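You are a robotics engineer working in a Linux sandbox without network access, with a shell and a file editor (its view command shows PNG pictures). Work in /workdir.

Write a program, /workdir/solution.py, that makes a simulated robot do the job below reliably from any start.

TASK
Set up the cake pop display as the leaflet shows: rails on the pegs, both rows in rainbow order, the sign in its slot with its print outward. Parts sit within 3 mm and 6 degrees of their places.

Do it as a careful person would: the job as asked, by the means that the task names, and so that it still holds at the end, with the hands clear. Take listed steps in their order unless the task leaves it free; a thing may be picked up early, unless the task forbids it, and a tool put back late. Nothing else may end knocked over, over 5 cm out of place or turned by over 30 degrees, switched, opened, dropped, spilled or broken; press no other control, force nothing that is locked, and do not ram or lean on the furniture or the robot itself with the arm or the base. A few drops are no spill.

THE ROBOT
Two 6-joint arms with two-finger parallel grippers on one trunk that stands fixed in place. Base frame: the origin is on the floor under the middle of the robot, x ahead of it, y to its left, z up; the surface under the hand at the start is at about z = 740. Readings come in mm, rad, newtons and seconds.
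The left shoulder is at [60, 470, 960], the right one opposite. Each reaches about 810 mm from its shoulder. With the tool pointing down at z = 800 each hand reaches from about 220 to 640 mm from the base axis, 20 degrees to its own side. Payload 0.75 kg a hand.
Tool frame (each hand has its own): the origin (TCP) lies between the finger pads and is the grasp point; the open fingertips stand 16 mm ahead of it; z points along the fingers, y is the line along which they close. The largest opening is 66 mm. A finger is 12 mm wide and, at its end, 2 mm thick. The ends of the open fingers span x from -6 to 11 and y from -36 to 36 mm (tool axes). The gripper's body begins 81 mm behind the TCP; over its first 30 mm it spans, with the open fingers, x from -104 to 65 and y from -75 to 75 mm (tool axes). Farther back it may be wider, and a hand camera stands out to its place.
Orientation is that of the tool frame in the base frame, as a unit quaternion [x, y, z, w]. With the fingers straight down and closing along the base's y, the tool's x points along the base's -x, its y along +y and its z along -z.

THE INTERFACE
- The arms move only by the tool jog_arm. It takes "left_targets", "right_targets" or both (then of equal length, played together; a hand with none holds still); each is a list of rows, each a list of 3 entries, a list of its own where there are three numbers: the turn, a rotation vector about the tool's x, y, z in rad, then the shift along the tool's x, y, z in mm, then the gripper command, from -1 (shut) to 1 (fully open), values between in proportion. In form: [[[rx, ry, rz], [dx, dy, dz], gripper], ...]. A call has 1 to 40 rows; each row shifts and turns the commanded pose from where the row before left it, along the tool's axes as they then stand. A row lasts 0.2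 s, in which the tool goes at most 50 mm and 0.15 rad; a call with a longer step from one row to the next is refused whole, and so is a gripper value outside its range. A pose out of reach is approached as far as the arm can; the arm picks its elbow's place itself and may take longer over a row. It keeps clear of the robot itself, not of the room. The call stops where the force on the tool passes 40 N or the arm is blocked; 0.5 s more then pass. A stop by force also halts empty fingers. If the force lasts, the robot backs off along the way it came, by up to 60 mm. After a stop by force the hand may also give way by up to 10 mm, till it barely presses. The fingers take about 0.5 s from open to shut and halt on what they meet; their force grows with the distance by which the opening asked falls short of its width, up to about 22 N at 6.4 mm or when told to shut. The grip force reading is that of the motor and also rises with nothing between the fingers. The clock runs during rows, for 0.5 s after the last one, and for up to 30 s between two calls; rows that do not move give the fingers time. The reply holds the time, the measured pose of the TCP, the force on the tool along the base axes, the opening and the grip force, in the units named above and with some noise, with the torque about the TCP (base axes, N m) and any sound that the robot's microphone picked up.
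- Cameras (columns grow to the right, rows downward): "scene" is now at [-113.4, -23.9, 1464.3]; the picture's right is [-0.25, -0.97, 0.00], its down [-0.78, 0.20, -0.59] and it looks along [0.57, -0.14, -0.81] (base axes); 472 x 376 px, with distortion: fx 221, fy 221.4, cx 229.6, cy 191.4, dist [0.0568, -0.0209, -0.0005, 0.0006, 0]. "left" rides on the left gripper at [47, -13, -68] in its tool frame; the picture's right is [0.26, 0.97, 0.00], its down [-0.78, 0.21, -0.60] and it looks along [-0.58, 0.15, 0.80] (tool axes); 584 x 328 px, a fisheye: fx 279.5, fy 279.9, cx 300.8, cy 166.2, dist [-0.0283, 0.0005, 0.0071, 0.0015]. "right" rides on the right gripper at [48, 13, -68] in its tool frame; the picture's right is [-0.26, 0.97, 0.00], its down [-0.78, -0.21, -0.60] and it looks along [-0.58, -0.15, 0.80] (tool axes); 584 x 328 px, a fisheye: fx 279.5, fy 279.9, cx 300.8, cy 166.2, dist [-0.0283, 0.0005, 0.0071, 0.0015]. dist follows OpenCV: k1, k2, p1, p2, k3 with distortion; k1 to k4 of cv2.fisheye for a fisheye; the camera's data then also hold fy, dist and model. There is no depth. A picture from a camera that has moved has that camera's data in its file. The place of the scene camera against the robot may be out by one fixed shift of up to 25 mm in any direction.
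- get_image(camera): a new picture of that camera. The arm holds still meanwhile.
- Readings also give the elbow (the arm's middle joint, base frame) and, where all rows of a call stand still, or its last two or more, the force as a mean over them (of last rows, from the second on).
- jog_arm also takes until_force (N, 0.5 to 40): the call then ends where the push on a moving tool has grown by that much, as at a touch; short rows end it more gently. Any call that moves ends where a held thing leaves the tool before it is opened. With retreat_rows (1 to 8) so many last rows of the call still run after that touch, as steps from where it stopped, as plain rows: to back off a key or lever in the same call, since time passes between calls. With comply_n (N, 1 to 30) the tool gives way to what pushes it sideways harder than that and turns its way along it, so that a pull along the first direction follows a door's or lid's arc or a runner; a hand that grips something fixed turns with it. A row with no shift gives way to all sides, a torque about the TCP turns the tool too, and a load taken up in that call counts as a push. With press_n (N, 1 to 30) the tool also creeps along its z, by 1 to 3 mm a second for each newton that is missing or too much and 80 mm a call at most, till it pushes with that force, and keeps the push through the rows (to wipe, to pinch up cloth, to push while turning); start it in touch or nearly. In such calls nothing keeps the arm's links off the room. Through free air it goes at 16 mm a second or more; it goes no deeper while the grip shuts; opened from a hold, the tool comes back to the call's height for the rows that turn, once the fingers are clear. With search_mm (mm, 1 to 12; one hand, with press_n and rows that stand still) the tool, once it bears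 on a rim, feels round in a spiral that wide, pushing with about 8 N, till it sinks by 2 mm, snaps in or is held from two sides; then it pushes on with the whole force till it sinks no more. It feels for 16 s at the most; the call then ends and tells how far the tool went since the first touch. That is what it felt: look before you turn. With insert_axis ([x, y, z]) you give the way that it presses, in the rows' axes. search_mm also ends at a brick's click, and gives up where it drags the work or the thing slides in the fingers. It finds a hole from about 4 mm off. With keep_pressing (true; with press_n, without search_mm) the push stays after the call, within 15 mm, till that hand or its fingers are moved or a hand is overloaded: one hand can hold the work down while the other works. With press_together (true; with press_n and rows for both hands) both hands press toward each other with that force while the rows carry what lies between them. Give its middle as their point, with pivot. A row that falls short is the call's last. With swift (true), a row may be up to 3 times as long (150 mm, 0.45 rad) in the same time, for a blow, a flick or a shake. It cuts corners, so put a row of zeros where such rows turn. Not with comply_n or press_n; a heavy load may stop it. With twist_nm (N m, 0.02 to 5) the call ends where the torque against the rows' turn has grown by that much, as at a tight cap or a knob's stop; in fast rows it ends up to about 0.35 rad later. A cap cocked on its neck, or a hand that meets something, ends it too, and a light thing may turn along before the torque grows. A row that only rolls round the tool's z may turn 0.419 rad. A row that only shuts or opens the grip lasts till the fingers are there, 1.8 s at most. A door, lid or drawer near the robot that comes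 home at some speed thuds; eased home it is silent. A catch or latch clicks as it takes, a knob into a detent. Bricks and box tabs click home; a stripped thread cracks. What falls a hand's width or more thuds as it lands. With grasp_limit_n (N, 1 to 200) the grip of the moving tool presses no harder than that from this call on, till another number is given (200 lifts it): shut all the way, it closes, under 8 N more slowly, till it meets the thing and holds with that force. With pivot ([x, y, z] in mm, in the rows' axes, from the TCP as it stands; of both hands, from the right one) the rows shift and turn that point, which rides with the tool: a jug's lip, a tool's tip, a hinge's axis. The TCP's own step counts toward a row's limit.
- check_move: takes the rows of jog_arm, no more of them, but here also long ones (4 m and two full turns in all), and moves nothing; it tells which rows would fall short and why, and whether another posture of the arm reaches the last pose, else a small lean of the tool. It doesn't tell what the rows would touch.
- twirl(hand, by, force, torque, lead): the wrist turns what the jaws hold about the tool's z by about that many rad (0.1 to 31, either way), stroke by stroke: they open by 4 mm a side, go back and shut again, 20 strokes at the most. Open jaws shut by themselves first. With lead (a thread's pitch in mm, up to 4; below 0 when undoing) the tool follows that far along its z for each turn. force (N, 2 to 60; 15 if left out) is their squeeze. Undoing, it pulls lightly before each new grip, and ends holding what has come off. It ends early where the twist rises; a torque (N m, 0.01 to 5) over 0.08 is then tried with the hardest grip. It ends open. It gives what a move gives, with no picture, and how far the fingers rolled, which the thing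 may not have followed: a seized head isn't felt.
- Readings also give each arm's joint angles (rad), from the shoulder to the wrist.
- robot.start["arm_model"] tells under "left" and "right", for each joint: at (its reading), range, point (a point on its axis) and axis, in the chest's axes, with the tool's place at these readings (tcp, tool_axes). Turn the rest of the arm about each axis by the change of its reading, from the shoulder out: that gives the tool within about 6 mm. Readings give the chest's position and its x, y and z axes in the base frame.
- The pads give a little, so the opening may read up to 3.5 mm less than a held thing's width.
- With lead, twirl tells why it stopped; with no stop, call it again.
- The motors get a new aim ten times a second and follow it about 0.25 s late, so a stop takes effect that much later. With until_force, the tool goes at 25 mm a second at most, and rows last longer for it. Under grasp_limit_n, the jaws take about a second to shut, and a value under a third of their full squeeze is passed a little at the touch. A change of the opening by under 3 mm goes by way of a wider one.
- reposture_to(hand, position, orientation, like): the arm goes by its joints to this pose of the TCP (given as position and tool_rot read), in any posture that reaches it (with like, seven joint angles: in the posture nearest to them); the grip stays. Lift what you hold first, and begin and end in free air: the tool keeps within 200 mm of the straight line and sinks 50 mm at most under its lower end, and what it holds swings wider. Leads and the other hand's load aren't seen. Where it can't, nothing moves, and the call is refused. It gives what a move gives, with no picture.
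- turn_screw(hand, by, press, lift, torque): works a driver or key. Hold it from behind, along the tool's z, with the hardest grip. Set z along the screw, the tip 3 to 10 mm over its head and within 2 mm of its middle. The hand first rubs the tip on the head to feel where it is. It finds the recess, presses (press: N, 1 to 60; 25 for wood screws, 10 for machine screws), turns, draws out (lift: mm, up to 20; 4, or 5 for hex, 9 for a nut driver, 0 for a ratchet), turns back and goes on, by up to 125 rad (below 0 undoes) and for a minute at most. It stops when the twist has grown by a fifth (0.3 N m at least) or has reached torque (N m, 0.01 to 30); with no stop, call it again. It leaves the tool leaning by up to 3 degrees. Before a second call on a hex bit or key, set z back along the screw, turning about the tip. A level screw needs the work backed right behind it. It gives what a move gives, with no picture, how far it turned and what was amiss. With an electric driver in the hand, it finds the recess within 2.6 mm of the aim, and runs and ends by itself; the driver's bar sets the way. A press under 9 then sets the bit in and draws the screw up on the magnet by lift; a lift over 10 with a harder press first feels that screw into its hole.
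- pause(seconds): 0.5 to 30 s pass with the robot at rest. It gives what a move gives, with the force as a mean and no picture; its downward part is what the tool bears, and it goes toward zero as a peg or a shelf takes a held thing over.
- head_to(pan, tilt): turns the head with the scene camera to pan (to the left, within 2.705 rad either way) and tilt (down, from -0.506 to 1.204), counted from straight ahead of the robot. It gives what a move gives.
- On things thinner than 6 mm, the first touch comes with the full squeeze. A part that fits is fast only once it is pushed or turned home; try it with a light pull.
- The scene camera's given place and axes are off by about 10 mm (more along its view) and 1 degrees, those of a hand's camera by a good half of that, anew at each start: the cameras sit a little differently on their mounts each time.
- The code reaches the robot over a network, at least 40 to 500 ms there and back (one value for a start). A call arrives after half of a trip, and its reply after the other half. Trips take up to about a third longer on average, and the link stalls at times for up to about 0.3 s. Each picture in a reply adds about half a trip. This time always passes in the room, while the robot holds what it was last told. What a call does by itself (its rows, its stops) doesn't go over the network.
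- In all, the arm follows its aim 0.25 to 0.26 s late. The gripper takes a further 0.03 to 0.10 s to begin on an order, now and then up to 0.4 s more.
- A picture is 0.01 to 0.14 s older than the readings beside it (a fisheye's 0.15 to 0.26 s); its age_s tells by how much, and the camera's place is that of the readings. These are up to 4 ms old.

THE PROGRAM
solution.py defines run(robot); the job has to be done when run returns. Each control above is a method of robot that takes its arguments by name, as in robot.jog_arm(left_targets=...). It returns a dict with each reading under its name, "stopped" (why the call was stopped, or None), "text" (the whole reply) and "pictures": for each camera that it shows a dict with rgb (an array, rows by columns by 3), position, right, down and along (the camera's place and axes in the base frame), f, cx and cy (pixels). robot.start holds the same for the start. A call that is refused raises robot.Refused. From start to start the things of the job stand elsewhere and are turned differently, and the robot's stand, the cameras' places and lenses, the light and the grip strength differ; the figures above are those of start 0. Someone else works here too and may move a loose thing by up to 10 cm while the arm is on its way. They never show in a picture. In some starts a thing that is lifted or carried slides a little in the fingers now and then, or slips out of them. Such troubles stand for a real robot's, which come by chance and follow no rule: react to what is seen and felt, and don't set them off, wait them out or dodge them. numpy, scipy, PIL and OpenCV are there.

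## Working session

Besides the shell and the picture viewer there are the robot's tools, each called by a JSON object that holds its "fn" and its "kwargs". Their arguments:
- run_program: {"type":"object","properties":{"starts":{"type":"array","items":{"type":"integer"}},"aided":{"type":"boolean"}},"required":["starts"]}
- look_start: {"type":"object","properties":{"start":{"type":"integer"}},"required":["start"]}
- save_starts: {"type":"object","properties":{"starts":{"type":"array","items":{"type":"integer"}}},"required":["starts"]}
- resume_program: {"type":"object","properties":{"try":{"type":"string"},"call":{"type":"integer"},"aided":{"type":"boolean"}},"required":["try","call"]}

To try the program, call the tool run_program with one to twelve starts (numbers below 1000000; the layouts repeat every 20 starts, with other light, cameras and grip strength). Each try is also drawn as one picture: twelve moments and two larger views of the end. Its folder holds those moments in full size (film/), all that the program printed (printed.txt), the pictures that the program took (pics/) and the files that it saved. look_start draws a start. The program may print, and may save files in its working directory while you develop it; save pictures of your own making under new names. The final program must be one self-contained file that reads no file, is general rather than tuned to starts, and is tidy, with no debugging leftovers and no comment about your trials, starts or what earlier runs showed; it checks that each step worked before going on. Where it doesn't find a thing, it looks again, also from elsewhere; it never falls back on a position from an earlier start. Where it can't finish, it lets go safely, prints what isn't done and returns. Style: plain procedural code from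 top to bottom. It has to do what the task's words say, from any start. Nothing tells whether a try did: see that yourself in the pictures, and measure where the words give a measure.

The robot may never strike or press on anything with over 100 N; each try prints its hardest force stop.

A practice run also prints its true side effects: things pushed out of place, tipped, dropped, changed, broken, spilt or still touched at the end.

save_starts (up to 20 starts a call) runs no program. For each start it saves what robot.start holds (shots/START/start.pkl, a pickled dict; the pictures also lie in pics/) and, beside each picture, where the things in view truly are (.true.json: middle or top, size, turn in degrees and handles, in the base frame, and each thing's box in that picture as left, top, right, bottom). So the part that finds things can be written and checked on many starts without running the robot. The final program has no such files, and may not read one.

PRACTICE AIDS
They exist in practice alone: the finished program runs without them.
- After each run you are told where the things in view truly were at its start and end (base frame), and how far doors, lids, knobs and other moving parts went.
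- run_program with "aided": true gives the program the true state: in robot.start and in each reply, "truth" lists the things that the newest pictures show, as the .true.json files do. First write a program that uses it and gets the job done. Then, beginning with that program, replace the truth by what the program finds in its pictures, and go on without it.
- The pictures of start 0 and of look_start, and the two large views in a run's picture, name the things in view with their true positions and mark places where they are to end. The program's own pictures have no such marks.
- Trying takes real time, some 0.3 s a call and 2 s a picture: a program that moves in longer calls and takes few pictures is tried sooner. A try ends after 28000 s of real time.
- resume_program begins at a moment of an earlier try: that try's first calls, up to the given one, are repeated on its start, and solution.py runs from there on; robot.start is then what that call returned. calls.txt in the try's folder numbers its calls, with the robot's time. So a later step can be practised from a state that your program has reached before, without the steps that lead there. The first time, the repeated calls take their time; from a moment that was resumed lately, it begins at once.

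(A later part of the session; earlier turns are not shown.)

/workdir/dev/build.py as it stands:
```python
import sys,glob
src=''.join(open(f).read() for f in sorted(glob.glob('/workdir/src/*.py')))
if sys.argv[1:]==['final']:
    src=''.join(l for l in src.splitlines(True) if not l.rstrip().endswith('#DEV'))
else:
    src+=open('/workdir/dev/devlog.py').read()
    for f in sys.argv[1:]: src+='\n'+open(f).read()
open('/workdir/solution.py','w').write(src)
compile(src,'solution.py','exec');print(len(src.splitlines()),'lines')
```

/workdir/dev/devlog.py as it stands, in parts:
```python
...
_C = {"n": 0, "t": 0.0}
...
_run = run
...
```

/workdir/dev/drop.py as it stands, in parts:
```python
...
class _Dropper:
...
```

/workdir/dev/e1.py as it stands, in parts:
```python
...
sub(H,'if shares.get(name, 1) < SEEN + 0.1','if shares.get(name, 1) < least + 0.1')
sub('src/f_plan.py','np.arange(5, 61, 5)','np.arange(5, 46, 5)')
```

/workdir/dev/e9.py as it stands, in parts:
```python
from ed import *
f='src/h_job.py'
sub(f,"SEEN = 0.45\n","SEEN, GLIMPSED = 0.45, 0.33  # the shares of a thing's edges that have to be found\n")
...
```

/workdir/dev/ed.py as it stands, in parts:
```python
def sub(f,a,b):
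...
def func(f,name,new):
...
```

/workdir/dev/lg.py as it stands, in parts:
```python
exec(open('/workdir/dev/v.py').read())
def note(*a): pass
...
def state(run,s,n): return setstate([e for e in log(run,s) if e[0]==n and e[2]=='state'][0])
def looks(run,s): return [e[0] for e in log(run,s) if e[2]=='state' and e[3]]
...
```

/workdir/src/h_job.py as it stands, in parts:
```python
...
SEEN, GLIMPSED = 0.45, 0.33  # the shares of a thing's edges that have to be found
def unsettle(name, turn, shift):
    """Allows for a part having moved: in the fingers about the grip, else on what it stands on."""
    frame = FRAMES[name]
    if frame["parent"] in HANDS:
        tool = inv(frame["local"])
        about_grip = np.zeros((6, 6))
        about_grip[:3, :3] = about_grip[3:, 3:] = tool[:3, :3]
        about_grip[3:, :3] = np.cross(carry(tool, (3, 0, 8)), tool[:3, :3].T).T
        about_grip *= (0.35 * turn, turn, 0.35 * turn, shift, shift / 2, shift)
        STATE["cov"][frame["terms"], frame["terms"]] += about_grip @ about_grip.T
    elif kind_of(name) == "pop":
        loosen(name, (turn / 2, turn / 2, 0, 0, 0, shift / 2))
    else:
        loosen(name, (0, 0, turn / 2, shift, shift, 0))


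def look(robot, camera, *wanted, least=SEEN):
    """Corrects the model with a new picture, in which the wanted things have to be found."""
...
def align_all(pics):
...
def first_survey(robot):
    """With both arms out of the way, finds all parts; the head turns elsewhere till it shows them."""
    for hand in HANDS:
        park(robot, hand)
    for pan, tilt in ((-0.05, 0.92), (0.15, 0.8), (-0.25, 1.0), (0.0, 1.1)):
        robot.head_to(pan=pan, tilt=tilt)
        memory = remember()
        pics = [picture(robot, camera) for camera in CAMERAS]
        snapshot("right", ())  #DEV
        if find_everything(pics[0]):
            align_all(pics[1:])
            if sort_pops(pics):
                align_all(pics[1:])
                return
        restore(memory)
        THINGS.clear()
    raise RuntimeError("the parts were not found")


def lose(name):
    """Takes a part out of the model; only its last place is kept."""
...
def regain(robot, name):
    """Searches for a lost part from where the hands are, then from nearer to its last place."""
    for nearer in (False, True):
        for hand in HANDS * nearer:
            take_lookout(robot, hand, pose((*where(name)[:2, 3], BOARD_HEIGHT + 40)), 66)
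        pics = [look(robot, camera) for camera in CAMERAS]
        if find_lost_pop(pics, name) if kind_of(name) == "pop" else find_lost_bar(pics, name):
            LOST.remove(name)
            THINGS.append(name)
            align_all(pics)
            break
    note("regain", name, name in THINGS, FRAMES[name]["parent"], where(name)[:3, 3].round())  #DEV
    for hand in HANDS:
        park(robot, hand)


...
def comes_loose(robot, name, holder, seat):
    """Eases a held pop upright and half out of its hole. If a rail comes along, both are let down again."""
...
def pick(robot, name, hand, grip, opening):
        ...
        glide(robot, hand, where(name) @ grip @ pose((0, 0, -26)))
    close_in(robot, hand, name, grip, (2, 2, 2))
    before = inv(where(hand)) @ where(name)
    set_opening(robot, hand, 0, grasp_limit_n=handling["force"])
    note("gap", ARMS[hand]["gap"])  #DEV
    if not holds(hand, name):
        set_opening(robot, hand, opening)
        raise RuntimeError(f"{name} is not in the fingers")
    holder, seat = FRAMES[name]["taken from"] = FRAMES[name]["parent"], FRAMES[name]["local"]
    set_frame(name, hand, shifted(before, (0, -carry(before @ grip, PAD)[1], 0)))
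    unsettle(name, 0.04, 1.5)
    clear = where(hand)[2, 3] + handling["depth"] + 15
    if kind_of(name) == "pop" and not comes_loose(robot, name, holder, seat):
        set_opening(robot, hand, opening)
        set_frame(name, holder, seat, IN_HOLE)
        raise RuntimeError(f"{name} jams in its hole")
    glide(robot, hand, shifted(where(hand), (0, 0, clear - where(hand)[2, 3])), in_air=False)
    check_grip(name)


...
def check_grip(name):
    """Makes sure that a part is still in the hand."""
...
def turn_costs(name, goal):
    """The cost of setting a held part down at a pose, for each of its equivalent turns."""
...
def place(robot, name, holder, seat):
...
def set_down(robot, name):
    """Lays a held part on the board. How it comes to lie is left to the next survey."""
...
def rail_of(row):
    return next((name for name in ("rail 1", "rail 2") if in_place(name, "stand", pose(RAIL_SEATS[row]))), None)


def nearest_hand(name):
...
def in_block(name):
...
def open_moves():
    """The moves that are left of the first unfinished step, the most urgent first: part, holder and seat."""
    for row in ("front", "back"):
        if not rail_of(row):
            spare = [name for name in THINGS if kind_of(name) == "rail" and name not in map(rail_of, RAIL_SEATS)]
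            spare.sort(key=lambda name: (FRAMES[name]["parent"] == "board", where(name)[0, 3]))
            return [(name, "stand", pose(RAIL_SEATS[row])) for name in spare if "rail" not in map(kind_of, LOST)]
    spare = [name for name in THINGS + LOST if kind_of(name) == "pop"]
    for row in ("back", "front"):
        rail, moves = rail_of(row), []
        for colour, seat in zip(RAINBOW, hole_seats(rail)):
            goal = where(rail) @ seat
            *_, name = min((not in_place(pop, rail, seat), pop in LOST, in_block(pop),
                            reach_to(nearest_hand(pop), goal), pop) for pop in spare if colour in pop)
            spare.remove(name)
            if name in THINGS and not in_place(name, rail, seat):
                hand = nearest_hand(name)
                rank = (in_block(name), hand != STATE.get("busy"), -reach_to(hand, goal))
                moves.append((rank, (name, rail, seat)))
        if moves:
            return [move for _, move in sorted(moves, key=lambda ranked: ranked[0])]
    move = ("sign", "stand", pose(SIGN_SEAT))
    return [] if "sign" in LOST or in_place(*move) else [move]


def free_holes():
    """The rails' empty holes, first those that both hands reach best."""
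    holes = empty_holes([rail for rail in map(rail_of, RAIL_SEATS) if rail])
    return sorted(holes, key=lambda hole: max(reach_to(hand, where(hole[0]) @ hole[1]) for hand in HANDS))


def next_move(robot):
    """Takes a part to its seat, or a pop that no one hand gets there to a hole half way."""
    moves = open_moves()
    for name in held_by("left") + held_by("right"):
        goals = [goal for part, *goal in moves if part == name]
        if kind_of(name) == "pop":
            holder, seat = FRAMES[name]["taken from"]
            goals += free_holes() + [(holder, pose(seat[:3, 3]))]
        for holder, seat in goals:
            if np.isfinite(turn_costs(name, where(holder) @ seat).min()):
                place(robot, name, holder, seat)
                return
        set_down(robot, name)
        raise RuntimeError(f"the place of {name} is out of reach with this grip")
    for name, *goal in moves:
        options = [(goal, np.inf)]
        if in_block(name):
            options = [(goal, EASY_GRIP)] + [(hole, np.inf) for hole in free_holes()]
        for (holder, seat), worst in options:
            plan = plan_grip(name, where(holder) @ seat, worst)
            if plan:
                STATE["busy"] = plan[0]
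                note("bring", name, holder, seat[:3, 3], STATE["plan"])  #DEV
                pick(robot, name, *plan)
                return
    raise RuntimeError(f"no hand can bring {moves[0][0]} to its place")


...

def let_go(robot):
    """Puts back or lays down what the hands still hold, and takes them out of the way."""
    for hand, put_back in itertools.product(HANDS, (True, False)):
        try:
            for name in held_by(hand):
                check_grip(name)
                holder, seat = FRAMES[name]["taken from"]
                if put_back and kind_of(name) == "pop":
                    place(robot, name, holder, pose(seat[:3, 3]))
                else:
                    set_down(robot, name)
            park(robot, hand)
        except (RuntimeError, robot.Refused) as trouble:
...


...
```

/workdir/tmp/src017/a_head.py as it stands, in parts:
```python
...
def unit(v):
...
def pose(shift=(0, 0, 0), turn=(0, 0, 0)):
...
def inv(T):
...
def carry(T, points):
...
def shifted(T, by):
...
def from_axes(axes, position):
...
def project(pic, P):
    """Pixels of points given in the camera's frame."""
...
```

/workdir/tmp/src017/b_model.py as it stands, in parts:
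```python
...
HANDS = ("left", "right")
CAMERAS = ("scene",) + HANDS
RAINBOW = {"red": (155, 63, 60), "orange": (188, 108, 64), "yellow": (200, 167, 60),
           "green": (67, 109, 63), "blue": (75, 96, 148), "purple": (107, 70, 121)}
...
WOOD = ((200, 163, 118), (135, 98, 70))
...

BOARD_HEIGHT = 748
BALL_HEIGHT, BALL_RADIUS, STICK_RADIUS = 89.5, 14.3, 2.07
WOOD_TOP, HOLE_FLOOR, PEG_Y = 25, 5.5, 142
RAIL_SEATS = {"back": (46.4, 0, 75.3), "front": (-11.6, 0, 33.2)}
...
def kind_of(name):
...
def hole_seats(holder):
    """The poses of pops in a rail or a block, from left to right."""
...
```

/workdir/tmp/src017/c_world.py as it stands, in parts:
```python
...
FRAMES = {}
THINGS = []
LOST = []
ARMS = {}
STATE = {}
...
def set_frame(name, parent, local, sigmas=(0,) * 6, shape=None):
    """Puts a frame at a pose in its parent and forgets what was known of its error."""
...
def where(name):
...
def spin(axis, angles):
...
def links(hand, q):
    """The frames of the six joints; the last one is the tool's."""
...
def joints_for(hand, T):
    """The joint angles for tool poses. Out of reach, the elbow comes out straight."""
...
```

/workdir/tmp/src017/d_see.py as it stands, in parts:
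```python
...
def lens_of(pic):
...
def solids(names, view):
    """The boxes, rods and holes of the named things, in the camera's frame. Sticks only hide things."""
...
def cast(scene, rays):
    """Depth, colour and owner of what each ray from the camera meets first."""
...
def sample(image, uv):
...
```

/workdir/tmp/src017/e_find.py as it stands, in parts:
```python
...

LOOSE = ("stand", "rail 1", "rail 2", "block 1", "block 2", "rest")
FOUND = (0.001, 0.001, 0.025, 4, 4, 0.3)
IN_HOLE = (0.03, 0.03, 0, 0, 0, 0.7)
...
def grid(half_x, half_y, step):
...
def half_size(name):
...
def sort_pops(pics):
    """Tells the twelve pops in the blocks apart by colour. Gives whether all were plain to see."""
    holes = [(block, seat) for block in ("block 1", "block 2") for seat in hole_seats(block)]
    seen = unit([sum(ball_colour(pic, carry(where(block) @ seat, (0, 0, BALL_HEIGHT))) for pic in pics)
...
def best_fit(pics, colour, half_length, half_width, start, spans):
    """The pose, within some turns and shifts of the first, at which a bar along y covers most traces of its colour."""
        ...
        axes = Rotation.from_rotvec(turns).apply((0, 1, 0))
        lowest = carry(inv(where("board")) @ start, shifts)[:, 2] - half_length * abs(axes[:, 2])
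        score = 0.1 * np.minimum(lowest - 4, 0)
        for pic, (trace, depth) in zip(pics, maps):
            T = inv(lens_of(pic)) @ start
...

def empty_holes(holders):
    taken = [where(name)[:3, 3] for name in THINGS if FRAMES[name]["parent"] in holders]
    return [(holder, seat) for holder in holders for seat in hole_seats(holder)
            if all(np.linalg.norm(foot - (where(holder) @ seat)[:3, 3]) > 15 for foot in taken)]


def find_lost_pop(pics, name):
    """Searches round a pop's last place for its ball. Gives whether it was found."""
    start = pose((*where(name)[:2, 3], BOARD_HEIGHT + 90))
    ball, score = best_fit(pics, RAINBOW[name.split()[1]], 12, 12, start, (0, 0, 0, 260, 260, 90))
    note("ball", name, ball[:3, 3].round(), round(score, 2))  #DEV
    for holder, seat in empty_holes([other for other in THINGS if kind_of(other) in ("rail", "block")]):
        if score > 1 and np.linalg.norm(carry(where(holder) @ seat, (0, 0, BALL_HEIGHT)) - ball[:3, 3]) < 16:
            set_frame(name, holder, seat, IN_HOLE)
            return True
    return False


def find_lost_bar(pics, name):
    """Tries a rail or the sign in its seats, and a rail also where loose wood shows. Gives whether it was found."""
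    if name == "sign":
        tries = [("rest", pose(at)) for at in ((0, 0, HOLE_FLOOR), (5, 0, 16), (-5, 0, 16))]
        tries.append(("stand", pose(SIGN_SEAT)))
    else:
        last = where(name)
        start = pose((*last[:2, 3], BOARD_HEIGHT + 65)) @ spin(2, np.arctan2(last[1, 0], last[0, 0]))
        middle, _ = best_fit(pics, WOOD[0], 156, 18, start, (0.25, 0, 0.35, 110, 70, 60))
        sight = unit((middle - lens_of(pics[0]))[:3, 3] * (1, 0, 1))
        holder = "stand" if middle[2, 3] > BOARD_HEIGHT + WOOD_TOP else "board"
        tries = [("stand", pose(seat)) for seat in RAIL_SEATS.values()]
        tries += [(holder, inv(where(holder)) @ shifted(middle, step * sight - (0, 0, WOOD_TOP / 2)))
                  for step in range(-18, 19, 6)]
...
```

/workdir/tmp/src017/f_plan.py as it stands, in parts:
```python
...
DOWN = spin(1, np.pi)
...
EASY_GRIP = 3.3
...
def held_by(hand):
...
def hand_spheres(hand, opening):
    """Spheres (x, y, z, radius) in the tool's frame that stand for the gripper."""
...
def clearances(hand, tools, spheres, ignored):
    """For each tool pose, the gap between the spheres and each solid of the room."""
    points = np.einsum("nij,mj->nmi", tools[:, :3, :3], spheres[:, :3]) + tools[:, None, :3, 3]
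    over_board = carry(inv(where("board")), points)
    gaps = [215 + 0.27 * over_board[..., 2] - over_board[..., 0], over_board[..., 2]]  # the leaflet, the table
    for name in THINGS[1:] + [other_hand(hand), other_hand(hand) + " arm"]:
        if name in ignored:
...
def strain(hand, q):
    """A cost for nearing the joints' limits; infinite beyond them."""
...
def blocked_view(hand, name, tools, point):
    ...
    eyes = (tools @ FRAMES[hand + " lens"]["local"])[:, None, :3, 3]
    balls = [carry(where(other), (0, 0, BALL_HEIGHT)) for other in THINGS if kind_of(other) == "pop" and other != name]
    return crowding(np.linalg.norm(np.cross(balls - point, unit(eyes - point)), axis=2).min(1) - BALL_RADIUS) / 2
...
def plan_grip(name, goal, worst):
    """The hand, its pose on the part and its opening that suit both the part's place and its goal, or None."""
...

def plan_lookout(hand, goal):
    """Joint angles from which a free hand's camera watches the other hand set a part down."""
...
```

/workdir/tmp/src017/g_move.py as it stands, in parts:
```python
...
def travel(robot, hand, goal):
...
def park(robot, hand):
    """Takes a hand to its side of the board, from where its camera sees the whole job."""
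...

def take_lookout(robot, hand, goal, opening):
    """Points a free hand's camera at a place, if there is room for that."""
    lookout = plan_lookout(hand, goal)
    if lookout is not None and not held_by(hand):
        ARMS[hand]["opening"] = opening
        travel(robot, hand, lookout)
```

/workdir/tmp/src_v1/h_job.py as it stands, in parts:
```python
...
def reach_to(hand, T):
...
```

```bash
cd /workdir/dev; cat > e10.py <<'E'
from ed import *
f='src/e_find.py'
sub(f,'''        lowest = carry(inv(where("board")) @ start, shifts)[:, 2] - half_length * abs(axes[:, 2])
        score = 0.1 * np.minimum(lowest - 4, 0)
''','''        x, _, z = carry(inv(where("board")) @ start, shifts).T
        score = 0.1 * (np.minimum(z - half_length * abs(axes[:, 2]) - 4, 0) + np.minimum(LEAFLET_X - x, 0))
''')
func(f,'empty_holes','''
def empty_holes(holders):
    taken = [where(name)[:3, 3] for name in THINGS if FRAMES[name]["parent"] in holders]
    return [(holder, seat) for holder in holders for seat in hole_seats(holder)
            if all(np.linalg.norm(foot - (where(holder) @ seat)[:3, 3]) > 15 for foot in taken)]


def ball_of(name):
    return carry(where(name), (0, 0, BALL_HEIGHT))


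def has_fallen(name):
    return kind_of(name) == "pop" and FRAMES[name]["parent"] == "board"
''')
func(f,'find_lost_pop','''
def find_lost_pop(pics, name):
    """Searches round a pop's last place for its ball, over a hole or fallen. Gives whether it was found."""
    start = pose((*where(name)[:2, 3], BOARD_HEIGHT + 90))
    ball, score = best_fit(pics, RAINBOW[name.split()[1]], 12, 12, start, (0, 0, 0, 300, 350, 90))
    note("ball", name, ball[:3, 3].round(), round(score, 2))  #DEV
    if score < 0.9:
        return False
    set_frame(name, "board", inv(where("board")) @ shifted(ball, (0, 0, -BALL_HEIGHT)), (0, 0, 0, 6, 6, 6))
    for holder, seat in empty_holes([other for other in THINGS if kind_of(other) in ("rail", "block")]):
        if np.linalg.norm(carry(where(holder) @ seat, (0, 0, BALL_HEIGHT)) - ball[:3, 3]) < 16:
            set_frame(name, holder, seat, IN_HOLE)
    return True


def stick_votes(pic, name, ways):
    """For each way that a fallen pop's stick may point, how much of a thin pale line a picture shows there."""
    to_camera = inv(lens_of(pic))
    ball, axes = carry(to_camera, ball_of(name)), ways @ to_camera[:3, :3].T
    line = ball + axes * np.arange(20, BALL_HEIGHT, 4)[:, None, None]
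    side = unit(np.cross(ball, axes))
    inside, left, right = (sample(pic["soft"], project(pic, line + aside * side)) for aside in (0, 4, -4))
    ridge = np.sqrt(np.maximum(((inside - left) * (inside - right)).sum(2), 0))
    return (np.minimum(ridge / 30, 1) * (inside.min(2) > 0.72 * inside.max(2))).mean(0)
''')
sub(f,'''        start = pose((*last[:2, 3], BOARD_HEIGHT + 65)) @ spin(2, np.arctan2(last[1, 0], last[0, 0]))
        middle, _ = best_fit(pics, WOOD[0], 156, 18, start, (0.25, 0, 0.35, 110, 70, 60))
''','''        start = pose((where("board")[0, 3], last[1, 3], BOARD_HEIGHT + 65), (0, 0, np.arctan2(last[1, 0], last[0, 0])))
        middle, _ = best_fit(pics, WOOD[0], 156, 18, start, (0.25, 0, 0.35, 160, 70, 60))
''')
sub('src/b_model.py','BOARD_HEIGHT = 748\n','BOARD_HEIGHT, LEAFLET_X = 748, 215\n')
f='src/f_plan.py'
sub(f,'''    if kind_of(name) == "pop":
        return np.array([pose((0, 0, BALL_HEIGHT)) @ DOWN @ spin(0, side) @ spin(1, -0.14) @ pose((-3, 0, -8.5))
                         for side in np.radians([12, -12, 22, -22, 31, -31, 39, -39, 46, -46])])
''','''    if kind_of(name) == "pop":
        sides, leans = [12, -12, 22, -22, 31, -31, 39, -39, 46, -46], [-8]
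        if has_fallen(name):
            sides, leans = [0, 10, -10], [58, 66, 74, 82, 90, 98]
        return np.array([pose((0, 0, BALL_HEIGHT)) @ DOWN @ spin(0, side) @ spin(1, lean) @ pose((-3, 0, -8.5))
                         for side in np.radians(sides) for lean in np.radians(leans)])
''')
sub(f,'''    over_board = carry(inv(where("board")), points)
    gaps = [215 + 0.27 * over_board[..., 2] - over_board[..., 0], over_board[..., 2]]  # the leaflet, the table
''','''    P = carry(inv(where("board")), points)
    off_board = np.clip((abs(P[..., :2]) - half_size("board")).max(2), 0, 8)
    gaps = [LEAFLET_X + 0.27 * P[..., 2] - P[..., 0], P[..., 2] + off_board]  # the leaflet, the board or the table
''')
sub(f,'''    balls = [carry(where(other), (0, 0, BALL_HEIGHT)) for other in THINGS if kind_of(other) == "pop" and other != name]''',
'''    balls = [ball_of(other) for other in THINGS if kind_of(other) == "pop" and other != name]''')
func(f,'plan_lookout','''
def lookouts(hand, target, bearings, slopes):
    """Joint angles at which a free hand's camera faces a point, the nearest first."""
    side = 1 if hand == "left" else -1
    tools = []
    for distance, bearing, slope in itertools.product((230, 260, 300, 350), bearings, slopes):
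        facing = pose(target) @ spin(2, -side * bearing) @ spin(1, slope)
        tools.append(facing @ pose((-distance, 0, 0)) @ spin(1, np.pi / 2 + 0.3) @ pose((-47, 0, 68)))
    tools = np.array(tools)
    q = joints_for(hand, tools)
    return q[np.isfinite(strain(hand, q)) & (clearances(hand, tools, hand_spheres(hand, 66), []).min(1) > 30)]


def shows_ball(hand, q, name):
    """Whether nothing stands between a hand's camera, at these joint angles, and a pop's ball."""
    eye = (links(hand, q)[5] @ FRAMES[hand + " lens"]["local"])[:3, 3]
    rays = unit(ball_of(name) + grid(7, 7, 7) - eye)
    return (cast(solids(THINGS, pose(eye)), rays)[2] == THINGS.index(name)).mean() > 0.7
''')
func('src/g_move.py','take_lookout','''
def take_lookout(robot, hand, goal, opening):
    """Points a free hand's camera at a place, if there is room for that."""
    choices = lookouts(hand, carry(goal, (0, 0, 10)), (0.2, 0.4, 0.6), (0.75, 0.62))
    if len(choices) and not held_by(hand):
        ARMS[hand]["opening"] = opening
        travel(robot, hand, choices[0])
''')
f='src/h_job.py'
func(f,'regain','''
def find_stick(robot, name):
    """Looks at a fallen pop from several sides, and turns its model the way that its stick points."""
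    hand, ways = nearest_hand(name), unit(np.random.default_rng(0).normal(size=(30000, 3)))
    votes = np.zeros(len(ways))
    for bearings in ((0.5, 0.3, 0.7), (-0.6, -0.3, 0), (1.6, 1.3, 1)):
        choices = [q for q in lookouts(hand, ball_of(name), bearings, (1.1, 0.9, 0.7)) if shows_ball(hand, q, name)]
        if choices:
            travel(robot, hand, choices[0])
            votes += stick_votes(look(robot, hand, name, least=GLIMPSED), name, ways)
    way = ways[votes.argmax()]
    note("stick", ball_of(name).round(), way.round(2), votes.max().round(2))  #DEV
    if votes.max() < 0.6:
        raise RuntimeError(f"the stick of {name} can't be made out")
    side = unit(np.cross(way, (0, 0, 1)))
    lying = from_axes([side, np.cross(side, way), -way], ball_of(name) + BALL_HEIGHT * way)
    set_frame(name, "board", inv(where("board")) @ lying, (0, 0, 0, 2, 2, 2))


def regain(robot, name):
    """Searches for a lost part from where the hands are, then from nearer to its last place."""
    last = pose((*where(name)[:2, 3], BOARD_HEIGHT + 40))
    for nearer in (False, True):
        for hand in HANDS * nearer:
            take_lookout(robot, hand, last, 66)
        pics = [look(robot, camera) for camera in CAMERAS]
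        if find_lost_pop(pics, name) if kind_of(name) == "pop" else find_lost_bar(pics, name):
            LOST.remove(name)
            THINGS.append(name)
            align_all(pics)
        park_both(robot)
        if name in THINGS and has_fallen(name):
            try:
                find_stick(robot, name)
            except RuntimeError as trouble:
                print("While searching:", trouble)
                lose(name)
            park_both(robot)
        note("regain", name, name in THINGS, FRAMES[name]["parent"], where(name)[:3, 3].round())  #DEV
        if name in THINGS:
            return
''')
s=open('/workdir/'+f).read()
print(s.count('''    for hand in HANDS:
        park(robot, hand)
'''))
s=s.replace('''    for hand in HANDS:
        park(robot, hand)
''','''    park_both(robot)
''')
open('/workdir/'+f,'w').write(s)
sub('src/g_move.py','''def take_lookout(''','''def park_both(robot):
    for hand in HANDS:
        park(robot, hand)


def take_lookout(''')
sub(f,'''    holder, seat = FRAMES[name]["taken from"] = FRAMES[name]["parent"], FRAMES[name]["local"]''','''    holder, seat = FRAMES[name]["parent"], FRAMES[name]["local"]''')
sub(f,'''    if kind_of(name) == "pop" and not comes_loose(''','''    if kind_of(holder) in ("block", "rail") and not comes_loose(''')
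func(f,'free_holes','''
def free_holes():
    """The rails' empty holes, first those that both hands reach best."""
    holes = empty_holes([rail for rail in map(rail_of, RAIL_SEATS) if rail])
    return sorted(holes, key=lambda hole: max(reach_to(hand, where(hole[0]) @ hole[1]) for hand in HANDS))


def spare_seats(name):
    """Where a part can be put for a while."""
    return free_holes() + empty_holes(BLOCKS) if kind_of(name) == "pop" else []


def put_into(robot, name, seats):
    """Puts a held part into the first of some seats that its grip allows, or else lays it down."""
    for holder, seat in seats:
        if np.isfinite(turn_costs(name, where(holder) @ seat).min()):
            place(robot, name, holder, seat)
            return
    set_down(robot, name)
    raise RuntimeError(f"{name} had to be laid down")
''')
func(f,'next_move','''
def next_move(robot):
    """Takes a part to its seat, or a pop that no one grip gets there to another hole first."""
    moves = open_moves()
    for name in held_by("left") + held_by("right"):
        put_into(robot, name, [goal for part, *goal in moves if part == name] + spare_seats(name))
        return
    for name, *goal in moves:
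        options = [(goal, np.inf)]
        if in_block(name):
            options = [(goal, EASY_GRIP)] + [(hole, np.inf) for hole in free_holes()]
        elif has_fallen(name):
            options += [(hole, np.inf) for hole in spare_seats(name)]
        for (holder, seat), worst in options:
            plan = plan_grip(name, where(holder) @ seat, worst)
            if plan:
                STATE["busy"] = plan[0]
                note("bring", name, holder, seat[:3, 3], STATE["plan"])  #DEV
                pick(robot, name, *plan)
                return
    raise RuntimeError(f"no hand can bring {moves[0][0]} to its place")
''')
func(f,'let_go','''
def let_go(robot):
    """Puts away or lays down what the hands still hold, and takes them out of the way."""
    for hand, attempt in itertools.product(HANDS, range(3)):
        try:
            for name in held_by(hand):
                check_grip(name)
                put_into(robot, name, [] if attempt else spare_seats(name))
            park(robot, hand)
        except (RuntimeError, robot.Refused) as trouble:
            print("While letting go:", trouble)
''')
sub(f,'''pop in LOST, in_block(pop),
                            reach_to''','''pop in LOST, has_fallen(pop), in_block(pop),
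                            reach_to''')
f='src/e_find.py'
sub(f,'''LOOSE = ("stand", "rail 1", "rail 2", "block 1", "block 2", "rest")''','''RAILS, BLOCKS = ("rail 1", "rail 2"), ("block 1", "block 2")
LOOSE = ("stand", *RAILS, *BLOCKS, "rest")''')
sub(f,'for block in ("block 1", "block 2") for','for block in BLOCKS for')
sub('src/h_job.py','for name in ("rail 1", "rail 2") if','for name in RAILS if')
E
python e10.py; python build.py; cat > t_lie.py <<'E'
exec(open('lg.py').read())
n=[x for x in looks(15,73) if x>int(sys.argv[1])]
for k in n:
    state(15,73,k)
    if not held_by('left')+held_by('right'): break
for h in HANDS:
    FRAMES[h]['local']=links(h,np.array([-0.85*(1 if h=='left' else -1), -0.35, 1.9, 0, 1.25, 0]))[5]
print([(x,FRAMES[x]['parent']) for x in THINGS if kind_of(x)=='pop'],where('board')[:3,3])
name=[x for x in THINGS if kind_of(x)=='pop' and in_block(x)][0]
rng=np.random.default_rng(1)
others=[x for x in THINGS if x!=name and kind_of(x) not in('pop','rail')]
def ground(p):
    d=cast(solids(others,pose((p[0],p[1],1000))),np.array([[0,0,-1.]]))[0][0]
    return max(1000-d,where('board')[2,3]-8)
im=np.full((1000,500,3),255,np.uint8)
px=lambda p:(int(p[0]-200),int(500-p[1]))
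for x in THINGS:
    for c,_ in FRAMES[x]['shape'].get('boxes',()):
        c=carry(where(x),c);cv2.polylines(im,[np.array([px(c[i]) for i in (1,3,7,5)])],True,(90,90,90))
    if kind_of(x)=='pop' and x!=name: cv2.circle(im,px(ball_of(x)),14,(90,90,90),1)
ok=tot=0
while tot<int(sys.argv[2]):
    b=np.array([rng.uniform(270,620),rng.uniform(-400,330),0]);b[2]=ground(b)+14.3
    a=rng.uniform(0,6.28);t=b+88*np.array([np.cos(a),np.sin(a),0]);t[2]=ground(t)+2.1
    way=unit(t-b);side=unit(np.cross(way,(0,0,1)))
    T=from_axes([side,np.cross(side,way),-way],b+BALL_HEIGHT*way)
    sp=np.array([(0,0,z,2) for z in range(2,75,4)]+[(0,0,BALL_HEIGHT,14.3)],float)
    if clearances('left',T[None],sp,[name]).min()<-2: continue
    set_frame(name,'board',inv(where('board'))@T)
    t0=time.time();plan=None
    for k,(holder,seat) in enumerate(spare_seats(name)):
        plan=plan_grip(name,where(holder)@seat,np.inf)
        if plan: break
    tot+=1;ok+=bool(plan)
    print(b.round(),way.round(1),(holder,seat[:2,3],[float(x) for x in STATE['plan'][1:]]) if plan else None,round(time.time()-t0,1)) if tot<15 else 0
    c=(0,160,0) if plan else (0,0,255)
    cv2.circle(im,px(b),7,c,2);cv2.line(im,px(b),px(b+40*way),c,2)
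print(ok,tot)
cv2.imwrite('/workdir/tmp/m.png',np.rot90(im))
E
time python t_lie.py 200 70
```

```text
2
1834 lines
[('pop red 1', 'rail 1'), ('pop red 2', 'block 1'), ('pop orange 1', 'block 1'), ('pop orange 2', 'rail 1'), ('pop yellow 1', 'rail 1'), ('pop yellow 2', 'block 2'), ('pop green 1', 'rail 1'), ('pop green 2', 'block 2'), ('pop blue 1', 'block 2'), ('pop blue 2', 'rail 1'), ('pop purple 1', 'rail 1'), ('pop purple 2', 'block 2')] [422.76 -30.29 748.47]
[ 560. -101.  781.] [-0.9 -0.3 -0.1] None 2.6
[280. 150. 763.] [-0.9 -0.2 -0.2] ('rail 2', array([ 0., 23.]), [0.0, 9.0, 52.0, 2.6]) 0.5
[ 341. -209.  763.] [-0.  -1.  -0.1] ('rail 2', array([ 0., 23.]), [14.0, 9.0, 52.0, 3.3]) 0.4
[542.  47. 781.] [ 0.8 -0.5 -0.4] None 3.2
[284. -14. 763.] [-0.9  0.2 -0.2] ('rail 2', array([ 0., 23.]), [0.0, 9.0, 52.0, 2.6]) 0.5
[292.  68. 763.] [ 0.6 -0.8 -0.1] ('rail 2', array([ 0., 23.]), [1.0, 9.0, 52.0, 2.7]) 0.6
[448. -27. 781.] [ 0.  -1.  -0.1] None 5.1
[322. 198. 763.] [-0.4 -0.9 -0.1] ('rail 2', array([ 0., 23.]), [0.0, 9.0, 52.0, 2.6]) 0.4
[ 545. -260.  789.] [ 0.3 -0.9 -0.4] ('rail 2', array([ 0., 23.]), [2.0, 10.0, 52.0, 2.3]) 0.3
[ 366. -395.  763.] [-0.6 -0.8 -0.2] ('rail 2', array([ 0., 23.]), [1.0, 10.0, 52.0, 2.5]) 0.5
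[345.  67. 763.] [ 0.3 -0.9 -0.1] ('rail 2', array([ 0., 23.]), [1.0, 9.0, 52.0, 2.7]) 0.6
[279.  92. 763.] [ 0.9 -0.5 -0.1] ('rail 2', array([ 0., 23.]), [0.0, 9.0, 52.0, 2.7]) 0.5
[356. 161. 763.] [ 0.2  1.  -0.1] ('rail 2', array([ 0., 23.]), [6.0, 9.0, 52.0, 3.0]) 0.3
[ 328. -126.  763.] [-0.4  0.9 -0.1] ('rail 2', array([ 0., 23.]), [0.0, 9.0, 52.0, 2.6]) 0.3
52 70
real	1m20.030s
user	1m17.390s
sys	0m2.247s
```

View /workdir/tmp/m.png

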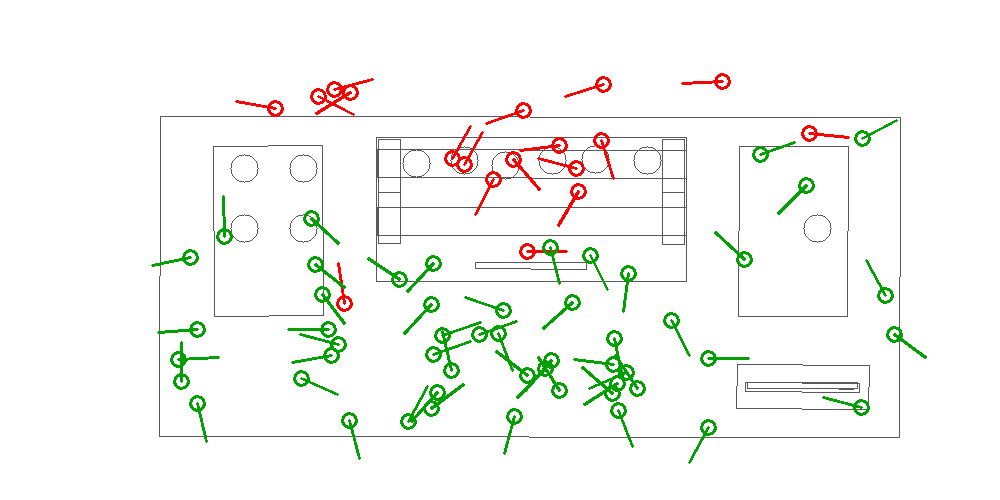

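```bash
cd /workdir/dev; cat > r6.py <<'E'
_open_moves = open_moves
def open_moves():
    return [m for m in _open_moves() if kind_of(m[0]) == "rail"]
def dev_run(robot):
    done = set()
    def choose(n, name, rng):
        if name in done: return None
        done.add(name); return int(rng.integers(5, 12))
    _run(_Dropper(robot, choose))
def left_undone(): return [str([rail_of(r) for r in RAIL_SEATS]), str(LOST)]
_C["limit"] = 260
E
python build.py drop.py r6.py
```

```text
1871 lines
```

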